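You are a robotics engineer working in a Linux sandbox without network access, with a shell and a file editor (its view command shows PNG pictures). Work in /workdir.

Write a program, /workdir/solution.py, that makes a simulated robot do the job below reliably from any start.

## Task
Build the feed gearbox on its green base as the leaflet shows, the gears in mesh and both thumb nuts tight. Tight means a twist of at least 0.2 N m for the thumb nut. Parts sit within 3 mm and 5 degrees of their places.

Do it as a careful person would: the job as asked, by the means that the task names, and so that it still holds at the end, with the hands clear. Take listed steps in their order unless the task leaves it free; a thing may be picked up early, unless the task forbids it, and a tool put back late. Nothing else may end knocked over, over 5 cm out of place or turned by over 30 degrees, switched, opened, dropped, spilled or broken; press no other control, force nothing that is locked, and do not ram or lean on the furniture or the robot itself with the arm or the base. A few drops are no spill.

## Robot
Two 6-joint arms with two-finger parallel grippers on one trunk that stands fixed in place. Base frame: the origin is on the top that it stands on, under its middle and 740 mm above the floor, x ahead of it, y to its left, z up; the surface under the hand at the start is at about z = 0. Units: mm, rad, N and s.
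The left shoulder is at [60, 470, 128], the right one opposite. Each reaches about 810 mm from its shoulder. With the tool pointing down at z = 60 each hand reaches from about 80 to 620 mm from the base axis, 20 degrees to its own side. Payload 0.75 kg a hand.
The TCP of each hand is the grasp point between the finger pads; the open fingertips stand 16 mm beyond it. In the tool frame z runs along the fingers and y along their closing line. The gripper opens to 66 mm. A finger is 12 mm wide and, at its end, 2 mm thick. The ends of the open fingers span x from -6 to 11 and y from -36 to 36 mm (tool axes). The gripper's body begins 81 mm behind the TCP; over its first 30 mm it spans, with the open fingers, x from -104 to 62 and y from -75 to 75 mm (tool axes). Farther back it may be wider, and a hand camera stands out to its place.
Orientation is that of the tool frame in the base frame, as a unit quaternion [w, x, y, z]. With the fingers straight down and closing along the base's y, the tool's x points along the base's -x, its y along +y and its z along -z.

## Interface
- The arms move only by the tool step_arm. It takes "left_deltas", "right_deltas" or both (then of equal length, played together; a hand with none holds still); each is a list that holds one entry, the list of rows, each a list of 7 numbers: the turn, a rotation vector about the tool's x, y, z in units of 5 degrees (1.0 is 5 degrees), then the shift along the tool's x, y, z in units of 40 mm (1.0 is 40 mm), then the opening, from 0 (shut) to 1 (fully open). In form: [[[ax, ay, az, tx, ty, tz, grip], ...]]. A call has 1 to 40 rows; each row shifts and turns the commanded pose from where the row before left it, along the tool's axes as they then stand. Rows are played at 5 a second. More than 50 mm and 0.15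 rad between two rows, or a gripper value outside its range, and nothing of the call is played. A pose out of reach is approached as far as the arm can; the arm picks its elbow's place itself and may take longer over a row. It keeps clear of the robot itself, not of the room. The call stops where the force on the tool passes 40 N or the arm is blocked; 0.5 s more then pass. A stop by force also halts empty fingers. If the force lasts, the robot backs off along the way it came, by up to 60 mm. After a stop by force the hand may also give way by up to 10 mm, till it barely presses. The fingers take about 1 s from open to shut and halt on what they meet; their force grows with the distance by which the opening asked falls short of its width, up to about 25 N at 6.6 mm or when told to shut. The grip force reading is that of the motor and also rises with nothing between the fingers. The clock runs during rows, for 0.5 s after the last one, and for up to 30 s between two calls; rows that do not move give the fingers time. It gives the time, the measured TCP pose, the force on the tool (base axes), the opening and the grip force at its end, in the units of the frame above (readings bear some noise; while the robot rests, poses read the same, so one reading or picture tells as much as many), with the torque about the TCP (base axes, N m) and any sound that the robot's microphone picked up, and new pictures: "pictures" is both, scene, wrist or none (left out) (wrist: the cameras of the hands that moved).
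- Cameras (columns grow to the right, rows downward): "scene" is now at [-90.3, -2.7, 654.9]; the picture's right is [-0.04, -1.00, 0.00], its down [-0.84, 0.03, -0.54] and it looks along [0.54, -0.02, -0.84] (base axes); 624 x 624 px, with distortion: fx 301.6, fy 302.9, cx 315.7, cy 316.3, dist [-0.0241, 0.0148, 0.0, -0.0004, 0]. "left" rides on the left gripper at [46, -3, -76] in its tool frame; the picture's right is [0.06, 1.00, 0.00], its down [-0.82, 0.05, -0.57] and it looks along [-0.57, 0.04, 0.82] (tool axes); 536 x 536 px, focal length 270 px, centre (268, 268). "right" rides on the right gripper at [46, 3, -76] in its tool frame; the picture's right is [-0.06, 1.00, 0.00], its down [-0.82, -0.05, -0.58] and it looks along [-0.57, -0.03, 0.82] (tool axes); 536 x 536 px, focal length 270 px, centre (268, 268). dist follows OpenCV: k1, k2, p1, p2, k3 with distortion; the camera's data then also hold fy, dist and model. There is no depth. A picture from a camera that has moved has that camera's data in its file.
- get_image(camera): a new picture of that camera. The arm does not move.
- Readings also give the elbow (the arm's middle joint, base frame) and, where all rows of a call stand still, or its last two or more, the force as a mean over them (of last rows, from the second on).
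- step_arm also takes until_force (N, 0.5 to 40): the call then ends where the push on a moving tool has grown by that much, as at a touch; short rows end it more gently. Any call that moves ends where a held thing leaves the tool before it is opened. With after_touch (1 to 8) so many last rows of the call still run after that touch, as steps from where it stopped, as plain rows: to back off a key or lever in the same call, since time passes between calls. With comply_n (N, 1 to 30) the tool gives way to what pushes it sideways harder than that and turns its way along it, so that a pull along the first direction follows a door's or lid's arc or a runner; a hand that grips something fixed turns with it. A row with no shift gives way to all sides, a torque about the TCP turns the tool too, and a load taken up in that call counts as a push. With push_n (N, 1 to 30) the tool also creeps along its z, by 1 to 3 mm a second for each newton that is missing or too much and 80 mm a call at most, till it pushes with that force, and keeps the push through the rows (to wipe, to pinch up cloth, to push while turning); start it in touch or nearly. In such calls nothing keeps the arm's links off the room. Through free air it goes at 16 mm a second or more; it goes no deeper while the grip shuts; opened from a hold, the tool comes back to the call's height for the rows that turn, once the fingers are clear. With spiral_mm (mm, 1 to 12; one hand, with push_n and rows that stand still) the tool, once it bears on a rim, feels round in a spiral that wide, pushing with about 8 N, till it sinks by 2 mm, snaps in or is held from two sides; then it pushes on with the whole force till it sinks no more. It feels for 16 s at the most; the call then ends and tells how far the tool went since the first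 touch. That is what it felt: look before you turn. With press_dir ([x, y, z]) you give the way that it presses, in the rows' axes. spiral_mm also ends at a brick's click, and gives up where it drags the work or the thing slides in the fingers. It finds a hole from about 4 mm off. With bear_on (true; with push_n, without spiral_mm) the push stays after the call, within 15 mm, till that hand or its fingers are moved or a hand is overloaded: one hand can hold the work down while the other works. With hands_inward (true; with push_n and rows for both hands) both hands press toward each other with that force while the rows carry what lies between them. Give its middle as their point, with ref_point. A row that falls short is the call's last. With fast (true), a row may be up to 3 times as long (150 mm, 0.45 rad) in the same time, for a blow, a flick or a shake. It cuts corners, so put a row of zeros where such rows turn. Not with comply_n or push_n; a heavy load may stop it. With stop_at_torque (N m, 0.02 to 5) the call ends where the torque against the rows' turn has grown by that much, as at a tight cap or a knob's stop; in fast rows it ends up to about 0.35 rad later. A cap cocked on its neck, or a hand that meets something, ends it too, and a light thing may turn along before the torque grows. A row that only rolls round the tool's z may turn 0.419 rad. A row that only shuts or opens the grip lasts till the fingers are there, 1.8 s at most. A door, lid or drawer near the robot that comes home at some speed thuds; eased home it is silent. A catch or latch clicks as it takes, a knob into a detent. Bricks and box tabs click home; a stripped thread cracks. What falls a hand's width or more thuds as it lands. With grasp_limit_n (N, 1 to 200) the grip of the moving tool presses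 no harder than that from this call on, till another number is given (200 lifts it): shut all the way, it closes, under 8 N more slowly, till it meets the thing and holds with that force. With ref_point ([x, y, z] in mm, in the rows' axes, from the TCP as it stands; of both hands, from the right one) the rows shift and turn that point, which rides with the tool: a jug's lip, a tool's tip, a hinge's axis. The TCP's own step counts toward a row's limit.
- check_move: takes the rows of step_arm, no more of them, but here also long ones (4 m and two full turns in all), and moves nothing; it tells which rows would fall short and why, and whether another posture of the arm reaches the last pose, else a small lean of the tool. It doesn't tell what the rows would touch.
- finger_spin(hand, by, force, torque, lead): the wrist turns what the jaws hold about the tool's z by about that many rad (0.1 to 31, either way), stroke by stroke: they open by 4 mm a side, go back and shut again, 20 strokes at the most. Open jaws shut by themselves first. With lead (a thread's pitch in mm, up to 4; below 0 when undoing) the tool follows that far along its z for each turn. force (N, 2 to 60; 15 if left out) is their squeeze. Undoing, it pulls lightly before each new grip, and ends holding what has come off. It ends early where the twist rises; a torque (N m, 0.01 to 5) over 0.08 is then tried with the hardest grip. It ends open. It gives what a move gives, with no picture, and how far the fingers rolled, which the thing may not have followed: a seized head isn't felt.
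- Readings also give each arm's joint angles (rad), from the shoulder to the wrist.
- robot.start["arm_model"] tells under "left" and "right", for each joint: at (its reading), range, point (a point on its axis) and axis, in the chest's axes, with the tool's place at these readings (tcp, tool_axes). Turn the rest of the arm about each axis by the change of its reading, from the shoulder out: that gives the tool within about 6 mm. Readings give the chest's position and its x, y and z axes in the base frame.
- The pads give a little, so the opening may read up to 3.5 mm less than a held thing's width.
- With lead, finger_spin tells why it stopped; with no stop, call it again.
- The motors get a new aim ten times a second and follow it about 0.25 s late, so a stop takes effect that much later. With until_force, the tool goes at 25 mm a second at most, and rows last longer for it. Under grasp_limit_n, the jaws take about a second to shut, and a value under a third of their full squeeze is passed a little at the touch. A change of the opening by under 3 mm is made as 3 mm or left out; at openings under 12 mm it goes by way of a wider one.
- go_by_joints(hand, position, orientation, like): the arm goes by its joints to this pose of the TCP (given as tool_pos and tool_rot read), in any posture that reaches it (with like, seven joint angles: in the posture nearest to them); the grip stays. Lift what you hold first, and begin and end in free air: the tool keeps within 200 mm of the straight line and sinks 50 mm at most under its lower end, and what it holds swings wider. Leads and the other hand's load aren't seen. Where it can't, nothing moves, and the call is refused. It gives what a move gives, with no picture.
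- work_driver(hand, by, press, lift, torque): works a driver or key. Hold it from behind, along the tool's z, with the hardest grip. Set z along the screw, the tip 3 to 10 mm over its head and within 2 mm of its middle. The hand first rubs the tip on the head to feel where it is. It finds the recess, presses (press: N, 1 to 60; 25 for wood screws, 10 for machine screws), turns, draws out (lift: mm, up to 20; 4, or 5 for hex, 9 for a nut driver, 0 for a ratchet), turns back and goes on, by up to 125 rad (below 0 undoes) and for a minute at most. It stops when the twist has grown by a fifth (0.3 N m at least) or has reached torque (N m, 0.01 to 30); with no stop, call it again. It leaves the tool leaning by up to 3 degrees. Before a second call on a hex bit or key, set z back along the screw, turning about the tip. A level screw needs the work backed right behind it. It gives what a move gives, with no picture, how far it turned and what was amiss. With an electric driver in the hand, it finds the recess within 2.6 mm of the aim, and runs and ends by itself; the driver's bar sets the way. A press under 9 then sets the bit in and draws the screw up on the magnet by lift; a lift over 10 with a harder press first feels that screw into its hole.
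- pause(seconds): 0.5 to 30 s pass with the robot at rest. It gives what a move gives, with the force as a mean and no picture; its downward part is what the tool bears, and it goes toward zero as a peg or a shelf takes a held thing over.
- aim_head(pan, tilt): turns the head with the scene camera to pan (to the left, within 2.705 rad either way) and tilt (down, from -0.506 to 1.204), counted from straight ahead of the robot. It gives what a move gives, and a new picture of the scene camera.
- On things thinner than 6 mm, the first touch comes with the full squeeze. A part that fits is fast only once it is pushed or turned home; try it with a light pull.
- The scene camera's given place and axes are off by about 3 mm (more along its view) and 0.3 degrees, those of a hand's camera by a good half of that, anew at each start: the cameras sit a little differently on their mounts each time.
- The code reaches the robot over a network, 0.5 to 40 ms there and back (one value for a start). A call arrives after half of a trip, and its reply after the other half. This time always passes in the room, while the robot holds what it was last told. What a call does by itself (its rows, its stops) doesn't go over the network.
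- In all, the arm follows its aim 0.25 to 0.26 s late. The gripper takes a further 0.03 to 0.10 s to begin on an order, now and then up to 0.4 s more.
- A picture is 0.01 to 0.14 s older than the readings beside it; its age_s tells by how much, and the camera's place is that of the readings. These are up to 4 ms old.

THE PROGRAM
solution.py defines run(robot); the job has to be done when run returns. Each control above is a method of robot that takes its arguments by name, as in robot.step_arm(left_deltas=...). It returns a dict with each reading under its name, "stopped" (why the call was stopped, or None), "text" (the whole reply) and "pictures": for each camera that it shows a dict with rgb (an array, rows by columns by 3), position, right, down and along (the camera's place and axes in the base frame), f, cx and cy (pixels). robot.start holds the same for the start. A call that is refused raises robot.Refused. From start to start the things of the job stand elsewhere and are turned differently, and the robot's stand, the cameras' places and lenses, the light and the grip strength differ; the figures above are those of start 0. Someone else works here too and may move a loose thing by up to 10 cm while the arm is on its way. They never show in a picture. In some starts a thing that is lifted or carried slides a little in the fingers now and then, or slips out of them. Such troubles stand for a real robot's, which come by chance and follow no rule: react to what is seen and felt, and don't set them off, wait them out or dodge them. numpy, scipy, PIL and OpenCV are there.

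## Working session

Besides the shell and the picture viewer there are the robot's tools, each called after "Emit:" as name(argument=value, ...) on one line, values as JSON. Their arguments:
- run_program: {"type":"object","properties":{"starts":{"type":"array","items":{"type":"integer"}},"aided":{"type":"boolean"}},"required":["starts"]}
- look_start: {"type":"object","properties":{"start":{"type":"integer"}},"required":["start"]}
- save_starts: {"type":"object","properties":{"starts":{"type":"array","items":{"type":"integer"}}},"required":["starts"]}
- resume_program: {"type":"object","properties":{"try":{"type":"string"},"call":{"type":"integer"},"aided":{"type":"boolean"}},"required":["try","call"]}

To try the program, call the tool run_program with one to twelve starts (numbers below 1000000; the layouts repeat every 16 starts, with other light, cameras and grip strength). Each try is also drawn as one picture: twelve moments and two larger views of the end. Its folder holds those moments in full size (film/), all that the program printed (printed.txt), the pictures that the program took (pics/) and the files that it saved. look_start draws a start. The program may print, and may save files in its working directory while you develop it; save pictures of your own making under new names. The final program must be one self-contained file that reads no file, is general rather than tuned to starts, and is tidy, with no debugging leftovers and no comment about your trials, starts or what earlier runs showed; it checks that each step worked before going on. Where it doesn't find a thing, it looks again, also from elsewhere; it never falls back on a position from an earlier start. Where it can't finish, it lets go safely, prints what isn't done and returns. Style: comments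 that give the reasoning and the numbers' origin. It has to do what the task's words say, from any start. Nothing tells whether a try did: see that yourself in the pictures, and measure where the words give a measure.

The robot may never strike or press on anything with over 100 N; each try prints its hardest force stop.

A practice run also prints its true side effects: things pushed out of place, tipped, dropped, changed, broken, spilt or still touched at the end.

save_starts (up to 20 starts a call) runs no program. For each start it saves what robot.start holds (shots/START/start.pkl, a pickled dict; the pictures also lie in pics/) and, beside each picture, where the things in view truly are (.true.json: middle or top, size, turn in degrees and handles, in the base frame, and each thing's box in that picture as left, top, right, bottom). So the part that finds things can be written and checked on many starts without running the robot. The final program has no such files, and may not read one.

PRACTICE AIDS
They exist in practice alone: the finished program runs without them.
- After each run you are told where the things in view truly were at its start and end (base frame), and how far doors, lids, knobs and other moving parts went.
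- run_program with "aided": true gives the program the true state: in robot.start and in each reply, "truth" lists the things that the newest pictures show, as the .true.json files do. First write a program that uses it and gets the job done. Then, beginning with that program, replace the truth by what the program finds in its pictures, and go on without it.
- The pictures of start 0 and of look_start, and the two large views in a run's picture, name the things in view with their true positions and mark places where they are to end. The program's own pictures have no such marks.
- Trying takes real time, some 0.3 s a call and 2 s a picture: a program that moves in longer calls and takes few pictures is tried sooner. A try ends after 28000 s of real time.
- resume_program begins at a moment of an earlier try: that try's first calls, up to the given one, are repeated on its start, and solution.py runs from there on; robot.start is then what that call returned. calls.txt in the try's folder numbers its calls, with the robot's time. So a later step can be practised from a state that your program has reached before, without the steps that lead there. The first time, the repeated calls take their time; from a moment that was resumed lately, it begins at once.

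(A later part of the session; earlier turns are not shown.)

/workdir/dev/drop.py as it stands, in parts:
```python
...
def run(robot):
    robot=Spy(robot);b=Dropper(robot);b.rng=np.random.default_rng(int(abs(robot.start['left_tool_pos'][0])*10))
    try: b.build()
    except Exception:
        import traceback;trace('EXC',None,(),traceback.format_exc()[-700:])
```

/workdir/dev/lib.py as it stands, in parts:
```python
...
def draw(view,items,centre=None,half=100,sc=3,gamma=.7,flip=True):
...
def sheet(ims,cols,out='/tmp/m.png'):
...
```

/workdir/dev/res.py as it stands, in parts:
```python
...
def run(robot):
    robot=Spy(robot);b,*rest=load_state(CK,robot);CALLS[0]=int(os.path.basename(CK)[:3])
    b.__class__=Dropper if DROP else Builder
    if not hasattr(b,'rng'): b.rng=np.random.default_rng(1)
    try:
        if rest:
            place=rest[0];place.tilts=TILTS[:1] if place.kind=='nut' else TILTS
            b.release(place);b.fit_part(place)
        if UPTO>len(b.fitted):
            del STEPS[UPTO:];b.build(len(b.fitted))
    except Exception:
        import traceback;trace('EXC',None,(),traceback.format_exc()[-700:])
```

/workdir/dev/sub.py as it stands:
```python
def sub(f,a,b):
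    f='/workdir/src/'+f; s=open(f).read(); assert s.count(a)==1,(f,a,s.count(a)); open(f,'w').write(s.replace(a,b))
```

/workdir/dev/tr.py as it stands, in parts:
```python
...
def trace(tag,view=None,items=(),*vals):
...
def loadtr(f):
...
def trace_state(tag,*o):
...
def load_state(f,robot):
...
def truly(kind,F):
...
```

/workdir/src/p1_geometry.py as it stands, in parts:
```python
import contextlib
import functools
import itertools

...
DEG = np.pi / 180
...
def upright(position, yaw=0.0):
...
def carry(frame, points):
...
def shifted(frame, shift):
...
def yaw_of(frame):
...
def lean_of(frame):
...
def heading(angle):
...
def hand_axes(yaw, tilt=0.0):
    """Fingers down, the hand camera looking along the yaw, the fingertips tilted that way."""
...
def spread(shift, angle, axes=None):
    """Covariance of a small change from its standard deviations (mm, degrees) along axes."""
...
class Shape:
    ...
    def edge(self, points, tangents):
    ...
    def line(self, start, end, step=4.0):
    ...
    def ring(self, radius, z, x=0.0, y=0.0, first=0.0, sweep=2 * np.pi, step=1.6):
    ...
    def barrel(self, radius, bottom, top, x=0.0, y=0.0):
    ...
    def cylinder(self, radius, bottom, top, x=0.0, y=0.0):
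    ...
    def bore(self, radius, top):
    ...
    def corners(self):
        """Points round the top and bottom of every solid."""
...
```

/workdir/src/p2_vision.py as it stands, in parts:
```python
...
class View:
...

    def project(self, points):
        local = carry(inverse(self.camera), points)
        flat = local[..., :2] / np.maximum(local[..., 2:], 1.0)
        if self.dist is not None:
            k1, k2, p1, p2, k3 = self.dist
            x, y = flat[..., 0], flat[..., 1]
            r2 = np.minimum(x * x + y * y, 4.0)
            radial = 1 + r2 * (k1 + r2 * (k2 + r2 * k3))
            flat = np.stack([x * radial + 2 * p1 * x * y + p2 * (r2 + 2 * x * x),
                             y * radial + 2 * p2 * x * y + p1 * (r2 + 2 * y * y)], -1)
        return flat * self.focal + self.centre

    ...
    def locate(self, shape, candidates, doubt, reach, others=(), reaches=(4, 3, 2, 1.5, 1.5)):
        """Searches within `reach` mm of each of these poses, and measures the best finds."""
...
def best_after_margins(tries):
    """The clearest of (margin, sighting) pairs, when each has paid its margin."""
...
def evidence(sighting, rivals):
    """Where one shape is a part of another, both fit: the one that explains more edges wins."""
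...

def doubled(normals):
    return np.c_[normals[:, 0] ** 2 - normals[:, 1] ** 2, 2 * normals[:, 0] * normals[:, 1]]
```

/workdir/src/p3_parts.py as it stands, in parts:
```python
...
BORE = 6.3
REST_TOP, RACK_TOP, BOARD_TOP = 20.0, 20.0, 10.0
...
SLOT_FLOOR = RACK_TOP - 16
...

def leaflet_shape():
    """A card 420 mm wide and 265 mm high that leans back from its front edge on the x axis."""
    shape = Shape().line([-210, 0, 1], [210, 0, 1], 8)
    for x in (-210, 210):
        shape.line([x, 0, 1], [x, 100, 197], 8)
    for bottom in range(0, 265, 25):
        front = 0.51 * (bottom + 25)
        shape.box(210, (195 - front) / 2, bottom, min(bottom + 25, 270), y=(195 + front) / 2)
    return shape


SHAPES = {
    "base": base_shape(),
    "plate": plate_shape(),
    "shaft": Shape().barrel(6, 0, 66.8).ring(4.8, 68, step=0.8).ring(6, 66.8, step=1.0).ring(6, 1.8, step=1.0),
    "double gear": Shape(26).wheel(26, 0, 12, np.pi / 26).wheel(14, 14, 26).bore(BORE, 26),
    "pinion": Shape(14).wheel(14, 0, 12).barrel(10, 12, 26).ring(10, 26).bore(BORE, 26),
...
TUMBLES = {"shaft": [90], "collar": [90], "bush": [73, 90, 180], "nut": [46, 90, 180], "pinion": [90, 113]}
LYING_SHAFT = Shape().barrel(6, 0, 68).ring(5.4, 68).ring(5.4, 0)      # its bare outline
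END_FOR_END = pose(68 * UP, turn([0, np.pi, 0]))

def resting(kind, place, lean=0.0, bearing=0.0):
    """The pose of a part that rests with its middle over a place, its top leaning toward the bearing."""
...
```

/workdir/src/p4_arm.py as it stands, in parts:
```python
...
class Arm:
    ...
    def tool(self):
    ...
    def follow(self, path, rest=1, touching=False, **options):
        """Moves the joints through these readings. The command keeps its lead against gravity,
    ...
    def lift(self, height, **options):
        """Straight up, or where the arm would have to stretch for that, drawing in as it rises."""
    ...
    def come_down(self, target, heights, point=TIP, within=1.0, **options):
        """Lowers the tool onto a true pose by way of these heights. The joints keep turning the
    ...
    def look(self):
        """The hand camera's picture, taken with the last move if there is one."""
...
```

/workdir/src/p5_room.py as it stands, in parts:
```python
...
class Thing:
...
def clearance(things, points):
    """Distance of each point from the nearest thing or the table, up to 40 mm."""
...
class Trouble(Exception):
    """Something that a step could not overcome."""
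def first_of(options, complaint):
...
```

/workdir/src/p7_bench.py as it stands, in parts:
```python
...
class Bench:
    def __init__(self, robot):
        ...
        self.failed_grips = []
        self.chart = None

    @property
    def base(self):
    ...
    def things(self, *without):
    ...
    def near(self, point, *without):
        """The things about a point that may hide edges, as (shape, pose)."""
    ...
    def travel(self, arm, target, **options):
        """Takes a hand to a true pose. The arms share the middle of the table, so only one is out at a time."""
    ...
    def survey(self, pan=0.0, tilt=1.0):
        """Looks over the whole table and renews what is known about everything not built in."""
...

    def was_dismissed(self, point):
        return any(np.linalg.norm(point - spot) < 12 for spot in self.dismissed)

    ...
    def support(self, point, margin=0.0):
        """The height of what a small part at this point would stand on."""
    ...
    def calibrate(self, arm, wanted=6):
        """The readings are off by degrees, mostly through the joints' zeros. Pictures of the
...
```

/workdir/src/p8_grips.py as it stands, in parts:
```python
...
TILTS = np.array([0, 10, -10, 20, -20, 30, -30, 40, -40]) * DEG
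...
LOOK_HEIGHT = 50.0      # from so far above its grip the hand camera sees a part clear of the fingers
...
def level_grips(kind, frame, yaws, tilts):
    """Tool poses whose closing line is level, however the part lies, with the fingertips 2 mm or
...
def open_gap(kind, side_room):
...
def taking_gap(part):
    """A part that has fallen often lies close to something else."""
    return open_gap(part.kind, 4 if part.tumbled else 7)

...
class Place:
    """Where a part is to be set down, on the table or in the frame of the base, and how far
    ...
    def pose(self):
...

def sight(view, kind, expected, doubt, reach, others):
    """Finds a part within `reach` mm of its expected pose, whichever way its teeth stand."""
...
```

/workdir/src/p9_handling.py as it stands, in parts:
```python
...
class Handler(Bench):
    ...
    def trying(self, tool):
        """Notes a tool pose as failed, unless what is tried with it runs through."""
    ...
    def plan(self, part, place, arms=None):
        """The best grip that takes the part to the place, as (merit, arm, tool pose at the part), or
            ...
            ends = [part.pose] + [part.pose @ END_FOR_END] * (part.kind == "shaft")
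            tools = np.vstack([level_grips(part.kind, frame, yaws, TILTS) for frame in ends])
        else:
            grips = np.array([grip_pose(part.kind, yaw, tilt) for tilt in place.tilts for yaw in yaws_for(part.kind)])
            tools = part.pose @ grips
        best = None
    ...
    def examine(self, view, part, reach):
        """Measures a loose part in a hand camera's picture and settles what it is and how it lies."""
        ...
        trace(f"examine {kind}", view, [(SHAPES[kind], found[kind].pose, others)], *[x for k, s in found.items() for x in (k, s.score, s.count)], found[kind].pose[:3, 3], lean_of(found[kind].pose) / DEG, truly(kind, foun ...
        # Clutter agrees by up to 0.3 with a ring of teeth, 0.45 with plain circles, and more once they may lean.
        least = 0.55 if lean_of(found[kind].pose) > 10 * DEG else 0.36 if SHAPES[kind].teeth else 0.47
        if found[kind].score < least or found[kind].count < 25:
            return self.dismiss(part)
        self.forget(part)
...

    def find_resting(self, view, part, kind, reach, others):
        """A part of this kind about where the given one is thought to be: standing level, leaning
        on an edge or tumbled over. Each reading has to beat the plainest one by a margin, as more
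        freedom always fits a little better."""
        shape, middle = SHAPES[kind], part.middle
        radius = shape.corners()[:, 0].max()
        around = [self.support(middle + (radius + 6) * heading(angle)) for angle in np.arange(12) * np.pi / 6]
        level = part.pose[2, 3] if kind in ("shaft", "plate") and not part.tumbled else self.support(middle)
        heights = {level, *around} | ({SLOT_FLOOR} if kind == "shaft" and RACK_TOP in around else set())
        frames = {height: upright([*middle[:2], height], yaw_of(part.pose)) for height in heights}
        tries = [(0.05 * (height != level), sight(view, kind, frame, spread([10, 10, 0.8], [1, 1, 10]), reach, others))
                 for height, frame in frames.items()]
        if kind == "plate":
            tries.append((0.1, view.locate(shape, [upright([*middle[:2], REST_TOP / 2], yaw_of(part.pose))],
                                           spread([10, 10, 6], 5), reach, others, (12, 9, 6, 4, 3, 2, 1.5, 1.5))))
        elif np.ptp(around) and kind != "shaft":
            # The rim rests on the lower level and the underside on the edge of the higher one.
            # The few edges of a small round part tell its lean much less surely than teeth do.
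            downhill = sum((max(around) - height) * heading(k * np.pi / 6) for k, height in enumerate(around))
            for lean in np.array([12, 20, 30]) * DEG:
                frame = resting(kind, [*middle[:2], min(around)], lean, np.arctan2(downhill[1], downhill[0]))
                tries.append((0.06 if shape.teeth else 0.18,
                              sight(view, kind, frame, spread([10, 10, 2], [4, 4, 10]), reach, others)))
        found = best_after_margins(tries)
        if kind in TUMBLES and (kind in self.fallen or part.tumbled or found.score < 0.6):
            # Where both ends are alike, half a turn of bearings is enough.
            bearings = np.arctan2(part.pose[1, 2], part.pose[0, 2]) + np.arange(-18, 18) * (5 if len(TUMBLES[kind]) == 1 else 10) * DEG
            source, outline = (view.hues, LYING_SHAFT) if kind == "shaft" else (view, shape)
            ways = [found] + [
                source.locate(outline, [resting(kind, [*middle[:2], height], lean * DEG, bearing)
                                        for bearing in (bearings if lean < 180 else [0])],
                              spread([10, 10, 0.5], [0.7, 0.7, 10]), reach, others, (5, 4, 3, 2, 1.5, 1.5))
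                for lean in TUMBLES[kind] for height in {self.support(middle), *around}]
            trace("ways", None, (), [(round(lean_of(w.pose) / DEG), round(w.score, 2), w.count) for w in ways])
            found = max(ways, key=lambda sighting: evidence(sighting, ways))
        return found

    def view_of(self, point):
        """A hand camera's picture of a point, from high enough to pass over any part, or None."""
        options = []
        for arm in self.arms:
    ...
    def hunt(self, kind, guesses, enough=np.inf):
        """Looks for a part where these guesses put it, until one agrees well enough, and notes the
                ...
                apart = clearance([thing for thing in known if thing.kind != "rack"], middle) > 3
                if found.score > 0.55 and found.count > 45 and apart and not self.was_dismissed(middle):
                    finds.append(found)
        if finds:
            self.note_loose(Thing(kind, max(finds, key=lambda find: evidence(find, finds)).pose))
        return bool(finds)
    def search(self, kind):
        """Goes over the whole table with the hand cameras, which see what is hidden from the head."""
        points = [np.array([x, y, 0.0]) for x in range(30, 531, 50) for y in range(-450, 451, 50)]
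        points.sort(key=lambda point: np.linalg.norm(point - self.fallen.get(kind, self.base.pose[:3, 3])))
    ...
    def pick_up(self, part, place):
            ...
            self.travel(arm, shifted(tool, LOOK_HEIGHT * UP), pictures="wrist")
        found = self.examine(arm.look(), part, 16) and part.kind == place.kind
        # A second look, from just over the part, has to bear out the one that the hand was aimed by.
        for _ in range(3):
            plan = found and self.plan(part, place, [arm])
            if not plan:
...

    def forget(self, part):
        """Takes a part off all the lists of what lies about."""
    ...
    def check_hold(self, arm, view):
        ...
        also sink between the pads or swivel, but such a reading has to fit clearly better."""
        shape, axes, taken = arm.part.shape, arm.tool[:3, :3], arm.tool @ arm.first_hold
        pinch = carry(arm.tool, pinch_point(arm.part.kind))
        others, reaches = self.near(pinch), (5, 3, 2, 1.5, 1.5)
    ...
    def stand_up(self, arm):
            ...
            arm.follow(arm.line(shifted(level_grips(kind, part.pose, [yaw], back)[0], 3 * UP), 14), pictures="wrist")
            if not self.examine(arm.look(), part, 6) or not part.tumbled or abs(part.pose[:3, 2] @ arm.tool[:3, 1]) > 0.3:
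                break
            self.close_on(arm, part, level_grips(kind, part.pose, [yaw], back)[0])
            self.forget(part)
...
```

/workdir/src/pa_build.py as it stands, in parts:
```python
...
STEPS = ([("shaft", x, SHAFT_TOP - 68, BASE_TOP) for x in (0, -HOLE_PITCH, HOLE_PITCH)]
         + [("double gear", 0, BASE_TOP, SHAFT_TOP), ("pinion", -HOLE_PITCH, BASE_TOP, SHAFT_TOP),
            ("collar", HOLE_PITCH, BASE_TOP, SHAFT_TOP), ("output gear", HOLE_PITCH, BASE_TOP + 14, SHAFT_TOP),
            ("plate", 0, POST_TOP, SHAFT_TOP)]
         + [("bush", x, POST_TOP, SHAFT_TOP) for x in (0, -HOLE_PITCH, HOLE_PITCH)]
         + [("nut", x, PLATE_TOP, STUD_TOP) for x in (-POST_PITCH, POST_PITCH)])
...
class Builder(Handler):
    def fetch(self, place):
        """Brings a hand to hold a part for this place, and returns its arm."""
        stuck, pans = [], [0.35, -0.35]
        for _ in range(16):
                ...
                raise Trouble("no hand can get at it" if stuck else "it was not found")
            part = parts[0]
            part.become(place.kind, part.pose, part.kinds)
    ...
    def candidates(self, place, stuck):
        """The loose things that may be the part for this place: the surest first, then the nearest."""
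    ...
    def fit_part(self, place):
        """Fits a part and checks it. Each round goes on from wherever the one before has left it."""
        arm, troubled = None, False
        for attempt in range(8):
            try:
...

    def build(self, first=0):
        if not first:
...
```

View /tmp/m.png

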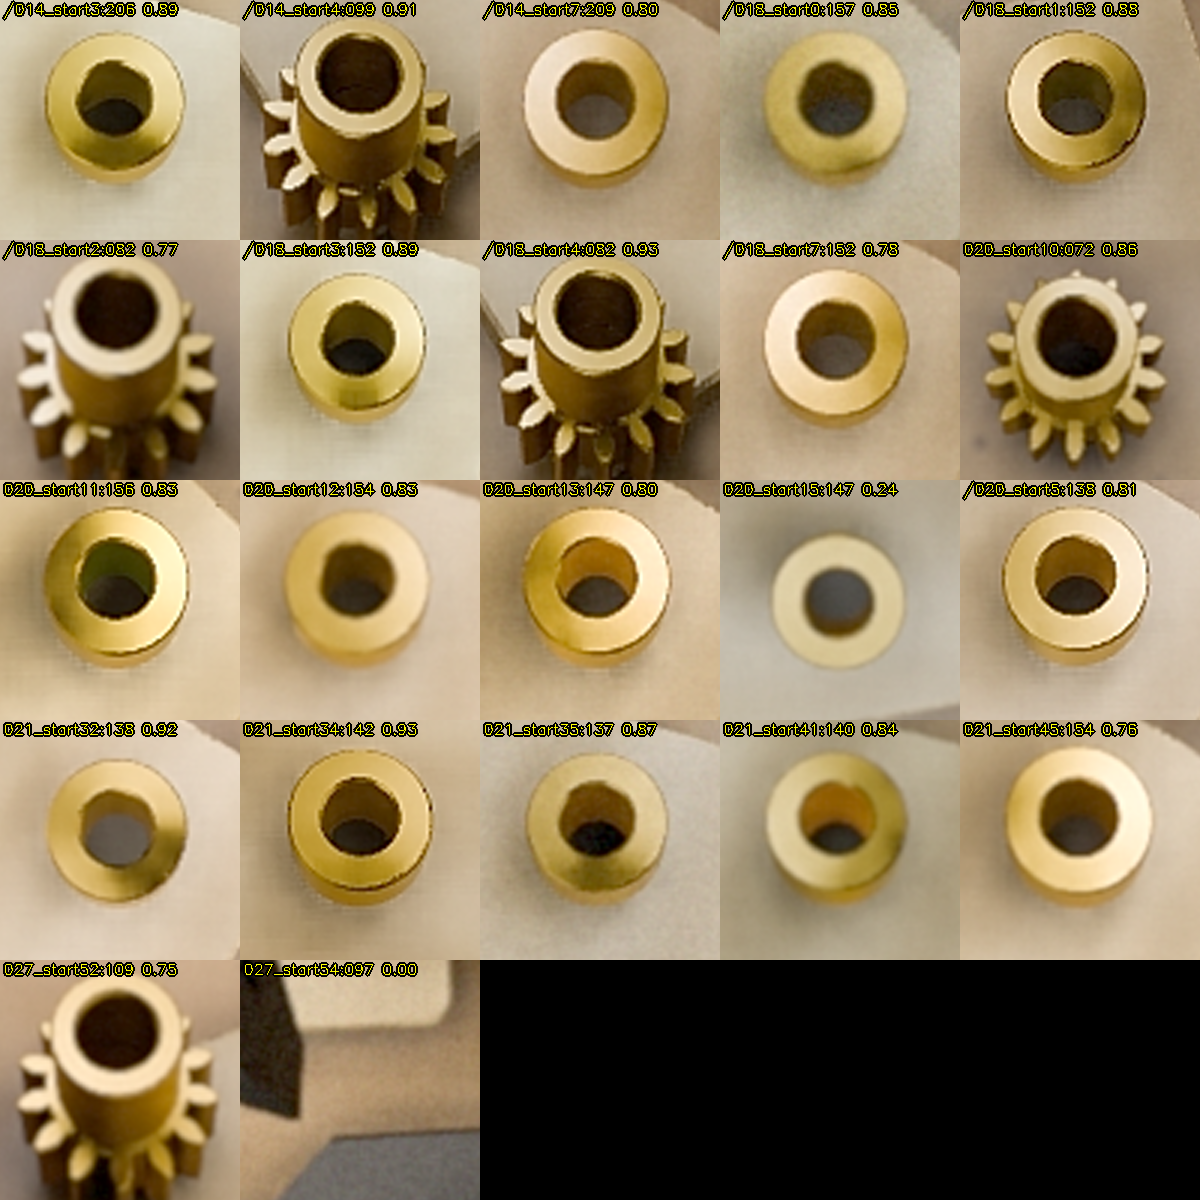

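```bash
cd /workdir; cat > /tmp/e2.py <<'EOF'
exec(open('/workdir/dev/sub.py').read())
sub('p1_geometry.py','import contextlib\n','import contextlib\nimport copy\n')
sub('p2_vision.py','''    def project(self, points):
        local''','''    def tinted(self, colour):
        """The same view with no edges but those within 5 px of a colour (weights on log r, g, b)."""
        strength = np.log(cv2.blur(self.rgb, (3, 3)) + 6) @ colour
        mask = cv2.dilate(np.uint8(strength > np.median(strength[~self.blind]) + 0.35), np.ones((11, 11), np.uint8))
        view = copy.copy(self)
        view.directions = self.directions * mask[..., None]
        vars(view).pop("padded_field", None)
        return view

    def project(self, points):
        local''')
sub('p2_vision.py','''def doubled(normals):''','''def likeliest(sightings):
    return max(sightings, key=lambda sighting: evidence(sighting, sightings))


def doubled(normals):''')
sub('p3_parts.py','''LYING_SHAFT = Shape().barrel(6, 0, 68).ring(5.4, 68).ring(5.4, 0)      # its bare outline
''','''# From the side a part shows little but its outline, which any straight edge can mimic; its colour tells them apart.
OUTLINES = SHAPES | {"shaft": Shape().barrel(6, 0, 68).ring(5.4, 68).ring(5.4, 0),
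                     "pinion": Shape().cylinder(15.3, 0, 12).cylinder(10, 12, 26).bore(BORE, 26)}
COLOURS = {"pinion": (-0.5, 1.5, -1), "bush": (-0.5, 1.5, -1), "collar": (1, -1, 0)}
''')
s=open('/workdir/src/p9_handling.py').read()
a=s.index('    def find_resting(');b=s.index('    def view_of(')
s=s[:a]+'''    def find_resting(self, view, part, kind, reach, others):
        """A part of this kind about where the given one is thought to be, however it rests."""
        ways = [self.find_standing(view, part, kind, reach, others)]
        if kind in TUMBLES and (kind in self.fallen or part.tumbled or ways[0].score < 0.6):
            ways += self.find_tumbled(view, part, kind, reach, others)
            trace("ways", None, (), [(round(lean_of(w.pose) / DEG), round(w.score, 2), w.count) for w in ways])
        return likeliest(ways)

    def levels_round(self, point, kind):
        """The heights of what lies under the rim of a part at this point, every 30 degrees."""
        radius = SHAPES[kind].corners()[:, 0].max()
        return [self.support(point + (radius + 6) * heading(angle)) for angle in np.arange(12) * np.pi / 6]

    def find_standing(self, view, part, kind, reach, others):
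        """The part standing level or leaning on an edge. Each reading has to beat the plainest one
        by a margin, as more freedom always fits a little better."""
        shape, middle = SHAPES[kind], part.middle
        around = self.levels_round(middle, kind)
        level = part.pose[2, 3] if kind in ("shaft", "plate") and not part.tumbled else self.support(middle)
        heights = {level, *around} | ({SLOT_FLOOR} if kind == "shaft" and RACK_TOP in around else set())
        frames = {height: upright([*middle[:2], height], yaw_of(part.pose)) for height in heights}
        tries = [(0.05 * (height != level), sight(view, kind, frame, spread([10, 10, 0.8], [1, 1, 10]), reach, others))
                 for height, frame in frames.items()]
        if kind == "plate":
            tries.append((0.1, view.locate(shape, [upright([*middle[:2], REST_TOP / 2], yaw_of(part.pose))],
                                           spread([10, 10, 6], 5), reach, others, (12, 9, 6, 4, 3, 2, 1.5, 1.5))))
        elif np.ptp(around) and kind != "shaft":
            # The rim rests on the lower level and the underside on the edge of the higher one.
            # The few edges of a small round part tell its lean much less surely than teeth do.
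            downhill = sum((max(around) - height) * heading(k * np.pi / 6) for k, height in enumerate(around))
            for lean in np.array([12, 20, 30]) * DEG:
                frame = resting(kind, [*middle[:2], min(around)], lean, np.arctan2(downhill[1], downhill[0]))
                tries.append((0.06 if shape.teeth else 0.18,
                              sight(view, kind, frame, spread([10, 10, 2], [4, 4, 10]), reach, others)))
        return best_after_margins(tries)

    def find_tumbled(self, view, part, kind, reach, others):
        """The best sighting for each way in which the part can lie, on each level that is near."""
        middle, ways = part.middle, []
        # Where both ends are alike, half a turn of bearings is enough.
        step = (5 if len(TUMBLES[kind]) == 1 else 10) * DEG
        bearings = np.arctan2(part.pose[1, 2], part.pose[0, 2]) + np.arange(-18, 18) * step
        sideways = view.hues if kind == "shaft" else view.tinted(COLOURS[kind]) if kind in COLOURS else view
        for lean, height in itertools.product(TUMBLES[kind], {self.support(middle), *self.levels_round(middle, kind)}):
            source, turns = (sideways, bearings) if lean < 180 else (view, [0])
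            found = source.locate(OUTLINES[kind], [resting(kind, [*middle[:2], height], lean * DEG, b) for b in turns],
                                  spread([10, 10, 0.5], [0.7, 0.7, 10]), reach, others, (5, 4, 3, 2, 1.5, 1.5))
            # A part can't rest on a level that is not under it.
            found.score *= self.support(Thing(kind, found.pose).middle, 5) >= height
            ways.append(found)
        return ways

'''+s[b:]
open('/workdir/src/p9_handling.py','w').write(s)
sub('p9_handling.py','max(finds, key=lambda find: evidence(find, finds)).pose','likeliest(finds).pose')
sub('p9_handling.py','''            if not self.examine(arm.look(), part, 6) or not part.tumbled or abs(part.pose[:3, 2] @ arm.tool[:3, 1]) > 0.3:
                break
''','''            seen = likeliest(self.find_tumbled(arm.look(), part, kind, 6, self.near(part.middle, part)))
            trace("caged", arm.look(), [(OUTLINES[kind], seen.pose)], seen.score, lean_of(seen.pose) / DEG, truly(kind, seen.pose))
            if seen.score < 0.5 or abs(seen.pose[:3, 2] @ arm.tool[:3, 1]) > 0.3:
                break
            part.pose = seen.pose
''')
sub('p9_handling.py','''        shape, axes, taken = arm.part.shape, arm.tool[:3, :3], arm.tool @ arm.first_hold
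''','''        shape = (OUTLINES if arm.part.tumbled else SHAPES)[arm.part.kind]
        axes, taken = arm.tool[:3, :3], arm.tool @ arm.first_hold
''')
sub('p9_handling.py','''            tools = np.vstack([level_grips(part.kind, frame, yaws, TILTS) for frame in ends])
''','''            tools = np.vstack([level_grips(part.kind, frame, yaws, TILTS) for frame in ends])
            if part.kind == "pinion":   # the fingers have to slant away from its wheel to close on the hub
                tools = tools[tools[:, :3, 2] @ top < -0.2]
''')
sub('p8_grips.py','''    """A part that has fallen often lies close to something else."""
    return open_gap(part.kind, 4 if part.tumbled else 7)''','''    """A part that has fallen often lies close to something else; only the pinion's wheel needs more room."""
    return open_gap(part.kind, 7 if not part.tumbled else 9 if part.kind == "pinion" else 4)''')
sub('p9_handling.py','''        found = self.examine(arm.look(), part, 16) and part.kind == place.kind
''','''        found = self.examine(arm.look(), part, 16)
        if not found:
            self.failed_grips.append(tool)      # glare may be to blame, so a later look is from elsewhere
''')
sub('p9_handling.py','''            plan = found and self.plan(part, place, [arm])''','''            plan = found and part.kind == place.kind and self.plan(part, place, [arm])''')
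s=open('/workdir/src/pa_build.py').read()
a=s.index('        stuck, pans = [], [0.35, -0.35]');b=s.index('            part = parts[0]')
s=s[:a]+'''        stuck = []
        # Where the survey shows none, the head looks from other angles, then the spots at which a
        # hand camera saw nothing get a second look, and last the hands search the whole table.
        remedies = [lambda: self.survey(0.35), lambda: self.survey(-0.35), self.survey_afresh, lambda: self.search(place.kind)]
        for _ in range(20):
            self.survey()
            suspects, self.suspects = self.suspects, []
            if suspects and place.kind != "plate" and self.hunt(place.kind, suspects):
                continue
            parts = self.candidates(place, stuck)
            while remedies and not parts and not stuck:
                remedies.pop(0)()
                parts = self.candidates(place, stuck)
            trace("survey", None, (), [(t.kind, t.pose[:2, 3].astype(int).tolist()) for t in parts])
            if not parts:
                raise Trouble("no hand can get at it" if stuck else "it was not found")
'''+s[b:]
open('/workdir/src/pa_build.py','w').write(s)
sub('p7_bench.py','''    def was_dismissed(self''','''    def survey_afresh(self):
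        self.dismissed = []
        self.survey()

    def was_dismissed(self''')
sub('p9_handling.py','''        points = [np.array([x, y, 0.0]) for x in range(30, 531, 50)''','''        if kind == "plate":     # it is too long to be hidden
            return False
        points = [np.array([x, y, 0.0]) for x in range(30, 531, 50)''')
EOF
python3 /tmp/e2.py; python3 -V; grep -n LYING_SHAFT src/*.py
cat > /tmp/t4.py <<'EOF'
for f in('lib','aid','tr'): exec(open(f'/workdir/dev/{f}.py').read())
Dropper=Builder
class R: Refused=Exception
b,place=load_state('/workdir/runs/027_start54/ck/107_trouble.pkl',R())
b2,_=load_state('/workdir/runs/027_start54/ck/125_trouble.pkl',R())
b2.loose=[t for t in b2.loose if t.kind!='pinion'];b2.identified=[t for t in b2.identified if t.kind!='pinion']
ims=[]
for n,g in((86,[246,-226,0]),(92,[269,-213,0])):
    v,d=loadtr(f'/workdir/runs/027_start54/tr/{n:03d}.pkl');TRUTH[0]=d['truth']
    part=Thing('pinion',pose(g));ws=b2.find_tumbled(v,part,'pinion',32,b2.near(part.middle))
    print([(round(lean_of(w.pose)/DEG),round(w.score,2),w.count,truly('pinion',w.pose)) for w in ws])
    w=likeliest(ws);ims.append(draw(v,[(OUTLINES['pinion'],w.pose)],Thing('pinion',w.pose).middle,65,4))
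    part=Thing('pinion',w.pose);b2.loose.append(part);print(b2.plan(part,place));b2.loose.pop()
sheet(ims,2)
EOF
cd /tmp && python3 /tmp/t4.py
```

```text
Python 3.13.15
[(90, 0.45, 169, 'T[2, 0, -2] tilt 113'), (90, 0.0, 206, 'T[3, 3, -12] tilt 113'), (89, 0.34, 164, 'T[-2, -18, -24] tilt 113'), (113, 0.46, 131, 'T[1, -7, 0] tilt 113'), (114, 0.0, 178, 'T[8, -2, -10] tilt 113'), (114, 0.0, 193, 'T[8, 3, -22] tilt 113')]
None
[(91, 0.44, 163, 'T[2, -4, -2] tilt 113'), (90, 0.0, 185, 'T[0, 2, -24] tilt 113'), (113, 0.46, 105, 'T[2, -7, 0] tilt 113'), (113, 0.0, 172, 'T[-2, -3, -22] tilt 113')]
None
```

View /tmp/m.png

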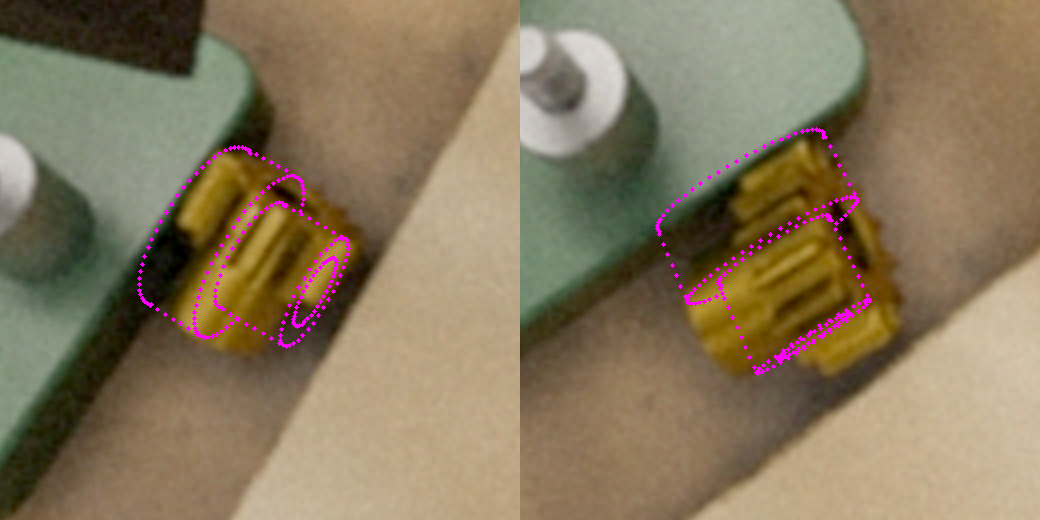

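```bash
cd /workdir; cat > /tmp/e3.py <<'EOF'
exec(open('/workdir/dev/sub.py').read())
sub('p3_parts.py','''Shape().cylinder(15.3, 0, 12).cylinder(10, 12, 26).bore(BORE, 26)}''','''pinion_from_the_side()}''')
sub('p3_parts.py','''def leaflet_shape():''','''def pinion_from_the_side():
    """Its teeth show as stripes along the axis, however they stand."""
    shape = Shape().barrel(15, 0, 12).ring(14.5, 0, step=4).barrel(10, 12, 26).ring(10, 26)
    for angle in np.arange(14) * np.pi / 7:
        shape.line(15.5 * heading(angle), 15.5 * heading(angle) + 12 * UP, 3)
    return shape


def leaflet_shape():''')
EOF
python3 /tmp/e3.py; cd /tmp; python3 /tmp/t4.py
```

```text
[(90, 0.49, 86, 'T[5, 4, -2] tilt 113'), (90, 0.0, 110, 'T[5, 7, -12] tilt 113'), (90, 0.0, 114, 'T[5, 6, -24] tilt 113'), (113, 0.59, 85, 'T[2, 1, 0] tilt 113'), (113, 0.0, 100, 'T[2, 2, -10] tilt 113'), (113, 0.0, 103, 'T[2, 6, -22] tilt 113')]
None
[(90, 0.32, 75, 'T[5, -6, -2] tilt 113'), (90, 0.0, 99, 'T[1, 1, -24] tilt 113'), (113, 0.45, 89, 'T[2, -1, 0] tilt 113'), (113, 0.0, 102, 'T[0, 1, -22] tilt 113')]
None
```

View /tmp/m.png

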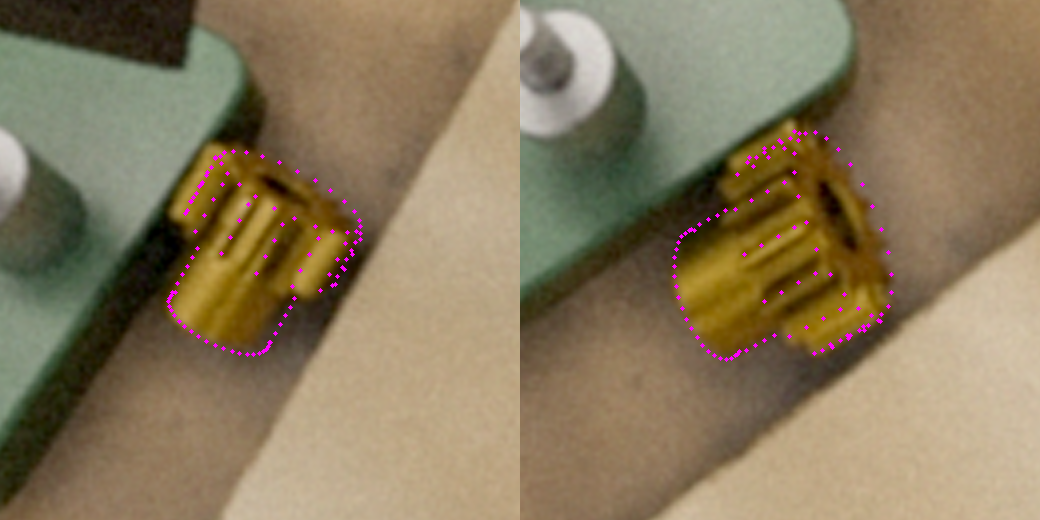

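```bash
cd /workdir; cat > /tmp/e4.py <<'EOF'
exec(open('/workdir/dev/sub.py').read())
sub('p8_grips.py','''def sight(view,''','''def convincing(kind, sighting):
    """Clutter agrees by up to 0.3 with a level ring of teeth or an outline of the right colour, by
    0.45 with plain circles, and by more once these may lean."""
    lean = lean_of(sighting.pose) / DEG
    if lean < 10:
        return sighting.score > (0.36 if SHAPES[kind].teeth else 0.47)
    return sighting.score > (0.42 if kind in COLOURS and 60 < lean < 150 else 0.55)


def sight(view,''')
sub('p9_handling.py','''        # Clutter agrees by up to 0.3 with a ring of teeth, 0.45 with plain circles, and more once they may lean.
        least = 0.55 if lean_of(found[kind].pose) > 10 * DEG else 0.36 if SHAPES[kind].teeth else 0.47
        if found[kind].score < least or found[kind].count < 25:
''','''        if not convincing(kind, found[kind]) or found[kind].count < 25:
''')
sub('p9_handling.py','if found.score > 0.55 and found.count > 45','if convincing(kind, found) and found.count > 45')
sub('p9_handling.py','if seen.score < 0.5 or abs','if seen.score < 0.4 or abs')
sub('p9_handling.py','''    def forget(self, part):''','''    def pushes(self, part, place, length):
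        """The ways to push a part so far that it can then be gripped, as (merit, arm, tool pose behind it, shift)."""
        start, others = part.pose, self.things(part)
        corners = carry(start, part.shape.corners())
        axes = np.array([hand_axes(yaw, tilt) for yaw in np.arange(12) * np.pi / 6 for tilt in TILTS[:3]])
        for way in map(heading, np.arange(24) * np.pi / 12):
            rubs = clearance(others, corners + 5 * UP + np.linspace(0, length, 8)[:, None, None] * way).min(1)
            part.pose = shifted(start, length * way)
            free = rubs.min() > min(rubs[0], 0) - 2 and self.plan(part, place)
            part.pose = start
            if not free:
                continue
            behind = corners.mean(0) + (((corners - corners.mean(0)) @ way).min() - 12) * way
            tools = np.array([pose([*behind[:2], corners[:, 2].min() + 4] - a @ TIP, a) for a in axes])
            ends = np.array([shifted(tool, (length + 8) * way) for tool in tools])
            for arm in self.arms:
                merit = self.merit(arm, self.things(), tools, 0, LOOK_HEIGHT, -2) + self.merit(arm, others, ends, 0, LOOK_HEIGHT, -2)
                if np.isfinite(merit.max()):
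                    # Along its axis a lying part slides, across it it would roll away.
                    yield merit.max() + 3 * rubs.min() + 10 * abs(way @ start[:3, 2]), arm, tools[merit.argmax()], (length + 8) * way

    def nudge(self, part, place):
        """Pushes a part that no grip can get at out onto the open table, with the shut fingertips."""
        options = first_of(filter(None, (list(self.pushes(part, place, length)) for length in (35, 65, 100))),
                           "no hand can get at it")
        _, arm, tool, shift = max(options, key=lambda option: option[0])
        trace("nudge", None, (), arm.side, tool[:3, 3], shift)
        arm.opening = 0
        with self.trying(tool):
            self.travel(arm, shifted(tool, LOOK_HEIGHT * UP))
            arm.come_down(tool, (24, 8, 0), within=1.5)
            self.forget(part)
            part.pose = shifted(part.pose, shift)
            arm.lost = part, part.middle
            arm.follow(arm.line(shifted(tool, shift), 4))
        arm.lift(LOOK_HEIGHT)
        arm.opening = FULL_GAP

    def forget(self, part):''')
sub('pa_build.py','''            if not parts:
                raise Trouble("no hand can get at it" if stuck else "it was not found")
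''','''            if not parts:
                self.nudge(first_of(stuck, "it was not found"), place)
                stuck = []
                continue
''')
s=open('/workdir/src/pa_build.py').read()
a=s.index('    def build(self, first=0):')
s=s[:a]+'''    def prepare(self):
        """Finds the base, if need be with the head turned, and calibrates both arms on it."""
        for pan in (0, 0.35, -0.35):
            if "base" not in self.large:
                self.survey(pan)
        if "base" not in self.large:
            raise Trouble("the base was not found")
        for arm in self.arms:
            self.calibrate(arm)

    def build(self):
        """Fits what is not fitted yet, in the leaflet's order."""
        for kind, x, z, entry in STEPS[len(self.fitted):]:
            trace_state(f"step{len(self.fitted)}", self)
            self.fit_part(Place(kind, pose([x, 0, z]), self.base, entry - z))

    def withdraw(self):
        """Leaves the hands empty and clear, however far the job has got. A step that fails does
        not keep the next one from being tried."""
        steps = [functools.partial(self.park, arm) for arm in self.arms]
        if self.place and len(self.fitted) < len(STEPS):
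            steps = [functools.partial(step, self.place) for step in (self.release, self.put_down)] + steps
        for step in steps:
            try:
                step()
            except (Trouble, self.robot.Refused) as trouble:
                print(f"While clearing the hands: {trouble}.")


def run(robot):
    builder = Builder(robot)
    try:
        builder.prepare()
        builder.build()
        trace("DONE")
        print("The gearbox is built, with both nuts tight.")
    except (Trouble, robot.Refused) as trouble:
        trace("EXC", None, (), trouble)
        missing = ", ".join(kind for kind, *_ in STEPS[len(builder.fitted):])
        print(f"The job is not finished, as {trouble}. Not fitted: {missing}.")
    builder.withdraw()
'''
open('/workdir/src/pa_build.py','w').write(s)
sub('pa_build.py','''        arm, troubled = None, False
''','''        self.place, arm, troubled = place, None, False
''')
sub('p7_bench.py','''        self.chart = None
''','''        self.chart = None
        self.place = None       # where the part that is being worked on belongs
''')
EOF
python3 /tmp/e4.py
cat > dev/full.py <<'EOF'
for f in('lib','aid','tr'): exec(open(f'/workdir/dev/{f}.py').read())
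run0=run
def run(robot):
    try: run0(Spy(robot))
    except Exception:
        import traceback;trace('EXC',None,(),traceback.format_exc()[-700:])
EOF
sed -i 's/try: b.build()/try: b.prepare();b.build();trace("DONE");b.withdraw()/' dev/drop.py
sed -i 's/del STEPS\[UPTO:\];b.build(len(b.fitted))/del STEPS[UPTO:];b.build();trace("DONE");b.withdraw()/' dev/res.py
cat > dev/build.py <<'EOF'
"""Concatenates src/p*.py without the development traces."""
import glob,re,sys,ast
text=''.join(open(f).read() for f in sorted(glob.glob('/workdir/src/p*.py')))
tree=ast.parse(text);lines=text.split('\n');drop=set()
for n in ast.walk(tree):
    if isinstance(n,ast.Expr) and isinstance(n.value,ast.Call) and getattr(n.value.func,'id','').startswith('trace'):
        drop|=set(range(n.lineno-1,n.end_lineno))
out='\n'.join(l for k,l in enumerate(lines) if k not in drop and not l.endswith('# trace'))
ast.parse(out);assert 'trace' not in out and 'truly(' not in out
open(sys.argv[1] if len(sys.argv)>1 else '/workdir/final.py','w').write(out)
print(len(out.split('\n')),'lines; longest',max(map(len,out.split('\n'))))
EOF
python3 dev/build.py; python3 -m pyflakes final.py 2>&1 | head; dev/mkres.sh 027_start54 107_trouble 0 5
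```

```text
2244 lines; longest 140
python3.13: No module named pyflakes
```

Emit:
resume_program(try="027_start54", call=107, aided=true)

```text
start 54: the program ran to its end; ended at 437 s after 76 calls; force stops 0; side effects: none; picture: runs/028_start54/film.png
truly, at the start (base frame, mm): gear shaft middle [327.0, 213.0, 38.0], turned -92.0 degrees; flanged bush middle [263.0, 216.0, 30.0], turned -92.0 degrees; gear shaft middle [325.0, 157.0, 38.0], turned -92.0 degrees; flanged bush middle [261.0, 160.0, 30.0], turned -92.0 degrees; gear shaft middle [323.0, 101.0, 38.0], turned -92.0 degrees; flanged bush middle [259.0, 104.0, 30.0], turned -92.0 degrees; small pinion middle [263.0, -276.0, 23.0], turned 99.0 degrees; double gear middle [166.0, -271.0, 19.0], turned -19.0 degrees; spacer collar middle [211.0, -352.0, 17.0], turned 2.0 degrees; output gear middle [239.0, -440.0, 16.0], turned -126.0 degrees; bearing plate middle [343.0, -77.0, 25.0], turned -80.0 degrees; thumb nut middle [365.0, -302.0, 9.0], turned 32.0 degrees; thumb nut middle [413.0, -484.0, 9.0], turned -98.0 degrees; gear board middle [260.0, -350.0, 5.0], turned -90.0 degrees; shaft board middle [293.0, 158.0, 10.0], turned -92.0 degrees; leaflet middle [513.0, -155.0, 133.0], turned -91.0 degrees
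truly, at the end (base frame, mm): gear shaft middle [230.0, -141.0, 40.0], turned -120.0 degrees; flanged bush middle [262.0, 215.0, 30.0], turned -92.0 degrees; gear shaft middle [230.0, -60.0, 40.0], turned -117.0 degrees; flanged bush middle [260.0, 159.0, 30.0], turned -92.0 degrees; gear shaft middle [230.0, -100.0, 40.0], turned -105.0 degrees; flanged bush middle [258.0, 103.0, 30.0], turned -92.0 degrees; small pinion middle [230.0, -60.0, 35.0], turned 82.0 degrees; double gear middle [230.0, -100.0, 35.0], turned 39.0 degrees; spacer collar middle [211.0, -352.0, 17.0], turned 2.0 degrees; output gear middle [239.0, -440.0, 16.0], turned -126.0 degrees; bearing plate middle [343.0, -77.0, 25.0], turned -80.0 degrees; thumb nut middle [365.0, -302.0, 9.0], turned 32.0 degrees; gearbox base middle [230.0, -100.0, 35.0], turned -90.0 degrees; plate rest middle [343.0, -77.0, 10.0], turned -80.0 degrees; shaft board middle [292.0, 158.0, 10.0], turned -92.0 degrees; leaflet middle [513.0, -155.0, 133.0], turned -91.0 degrees
```

```bash
cd /workdir; sed 's/  */ /g' runs/028_start54/trace.txt | cut -c1-190 | head -50
```

```text
001 c111 suspects [[260, -275, 9], [246, -226, 0], [201, -344, 9], [269, -213, 0]]
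002 c112 ways [(0, 0.11, 147), (90, 0.16, 114), (113, 0.15, 103)]
003 c112 hunt pinion [ 260.38 -275.53 22.1 ] 0.16 114 [ 236.74 -258.84 26.1 ] 90.01 T[7, 33, -12] tilt 113
004 c112 ways [(0, 0.24, 152), (90, 0.55, 114), (90, 0.0, 114), (90, 0.0, 114), (113, 0.55, 98), (113, 0.0, 103), (113, 0.0, 102)]
005 c112 hunt pinion [ 246.42 -226.94 13. ] 0.55 114 [ 239.63 -231.09 15.89] 90.32 T[4, 5, -2] tilt 113
006 c113 ways [(1, 0.53, 146), (90, 0.0, 83), (90, 0.0, 109), (113, 0.0, 77), (113, 0.0, 98)]
007 c113 hunt pinion [ 201.96 -344.88 23. ] 0.53 146 [ 206.05 -352.42 22.18] 0.92 T[38, 126, -8] tilt 113
008 c114 ways [(0, 0.18, 138), (90, 0.28, 87), (90, 0.0, 101), (113, 0.47, 101), (113, 0.0, 101)]
009 c114 hunt pinion [ 269.07 -213.74 13. ] 0.47 101 [ 242.43 -225.13 14.32] 113.20 T[2, -1, 0] tilt 113
010 c116 survey [('pinion', [252, -230])]
011 c117 survey []
012 c117 nudge right [ 270.37 -231.07 19.22] [-73. 0. 0.]
013 c125 suspects [[179, -230, 15], [246, -226, 0], [230, -220, 0], [203, -346, 10], [166, -231, 0]]
014 c126 ways [(0, 0.17, 153), (90, 0.47, 100), (113, 0.57, 101)]
015 c126 hunt pinion [ 166.63 -231.09 15.89] 0.57 101 [ 172.25 -220.61 14.18] 113.04 T[2, -1, 0] tilt 113
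016 c126 ways [(0, 0.17, 153), (90, 0.42, 95), (113, 0.57, 101)]
017 c126 hunt pinion [ 166.63 -231.09 13. ] 0.57 101 [ 172.28 -220.53 14.16] 112.95 T[2, -1, 0] tilt 113
018 c127 ways [(0, 0.34, 61), (90, 0.29, 49), (90, 0.25, 88), (90, 0.22, 95), (113, 0.31, 52), (113, 0.0, 103), (113, 0.25, 92)]
019 c127 hunt pinion [ 246.42 -226.94 13. ] 0.34 61 [ 227.78 -198.99 23.05] 0.20 T[-54, -23, -9] tilt 113
020 c127 ways [(0, 0.45, 32), (90, 0.32, 41), (90, 0.22, 96), (113, 0.55, 30), (113, 0.25, 92)]
021 c127 hunt pinion [ 230.5 -220.96 13. ] 0.55 30 [ 226.92 -198.12 14.26] 112.97 T[-53, -24, 0] tilt 113
022 c128 ways [(1, 0.52, 145), (90, 0.02, 83), (90, 0.02, 103), (113, 0.03, 73), (113, 0.07, 95)]
023 c128 hunt pinion [ 203.92 -346.84 23. ] 0.52 145 [ 205.9 -353.16 22.18] 0.74 T[-32, 131, -8] tilt 113
024 c130 survey [('pinion', [182, -226])]
025 c131 survey []
026 c131 nudge right [ 203.28 -226.46 19.82] [-41.53 11.13 0. ]
027 c139 suspects [[141, -215, 19], [176, -220, 0], [130, -209, 0]]
028 c140 ways [(0, 0.17, 152), (90, 0.44, 107), (113, 0.56, 103)]
029 c140 hunt pinion [ 130.74 -209.4 14.16] 0.56 103 [ 141.55 -212.74 14.23] 113.04 T[1, 0, 0] tilt 113
030 c140 ways [(0, 0.17, 147), (90, 0.38, 65), (90, 0.36, 117), (113, 0.14, 74), (113, 0.35, 98)]
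031 c140 hunt pinion [ 176.75 -220.96 13. ] 0.36 117 [ 186.19 -201.61 37.97] 90.07 T[-43, -11, -24] tilt 113
032 c140 ways [(0, 0.18, 152), (90, 0.43, 106), (113, 0.56, 103)]
033 c140 hunt pinion [ 130.74 -209.4 13. ] 0.56 103 [ 141.54 -212.72 14.21] 113.05 T[1, 0, 0] tilt 113
034 c142 survey [('pinion', [151, -219])]
035 c143 ways [(0, 0.22, 159), (91, 0.45, 118), (113, 0.64, 110)]
036 c143 examine pinion pinion 0.64 110 [ 151.92 -220.03 19.17] 112.67 T[1, 1, 0] tilt 113
037 c144 ways [(0, 0.17, 148), (90, 0.37, 94), (112, 0.62, 105)]
038 c144 examine pinion pinion 0.62 105 [ 151.95 -219.86 18.9 ] 112.49 T[1, 1, 0] tilt 113
039 c148 closed 18.90 [0.33 0.18 0.19]
040 c149 hold pinion 0.69 0.69 [ 1.34 -0.16 1.24 -0.13 0.71 -0.34] 18.90 T[1, 0, 1] tilt 112
041 c150 hold pinion 0.71 0.71 [ 1.08 -0.15 1.58 -0.42 0.7 -0.01] 18.90 T[3, 0, 1] tilt 73
042 c153 laid 73.57 90.00 -16.43 [-40. 45.] [-45. 50.] [ 100. -250. 0.] 2.62 [ 0.02 -0.8 0.79] T[1, 1, 0] tilt 89
043 c155 caged 0.52 89.36 T[3, 4, 0] tilt 90
044 c158 closed 19.10 [ 0.58 0.05 -0.33]
045 c159 hold pinion 0.51 0.51 [ 1.52 -0.06 0.62 -0.34 -0.08 0.16] 19.10 T[2, 0, -1] tilt 90
046 c162 laid 59.02 0.00 50.00 [-40. 45.] [-45. 50.] [ 100. -250. 0.] 2.62 [-0.5 -0.4 -0.7] T[3, 1, 2] tilt 10
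047 c167 survey [('pinion', [100, -249])]
048 c168 ways [(0, 0.69, 151), (90, 0.23, 114), (113, 0.19, 98)]
049 c168 examine pinion pinion 0.69 151 [ 101.57 -249.97 -0.86] 0.47 T[2, 0, 1] tilt 0
050 c169 ways [(0, 0.63, 149), (90, 0.22, 105), (113, 0.17, 103)]
```

```bash
cd /workdir; cp dev/full.py solution.py; df -h /workdir | tail -1; du -sh runs
```

```text
/dev/vda        252G   13G   70G  15% /
11G	runs
```

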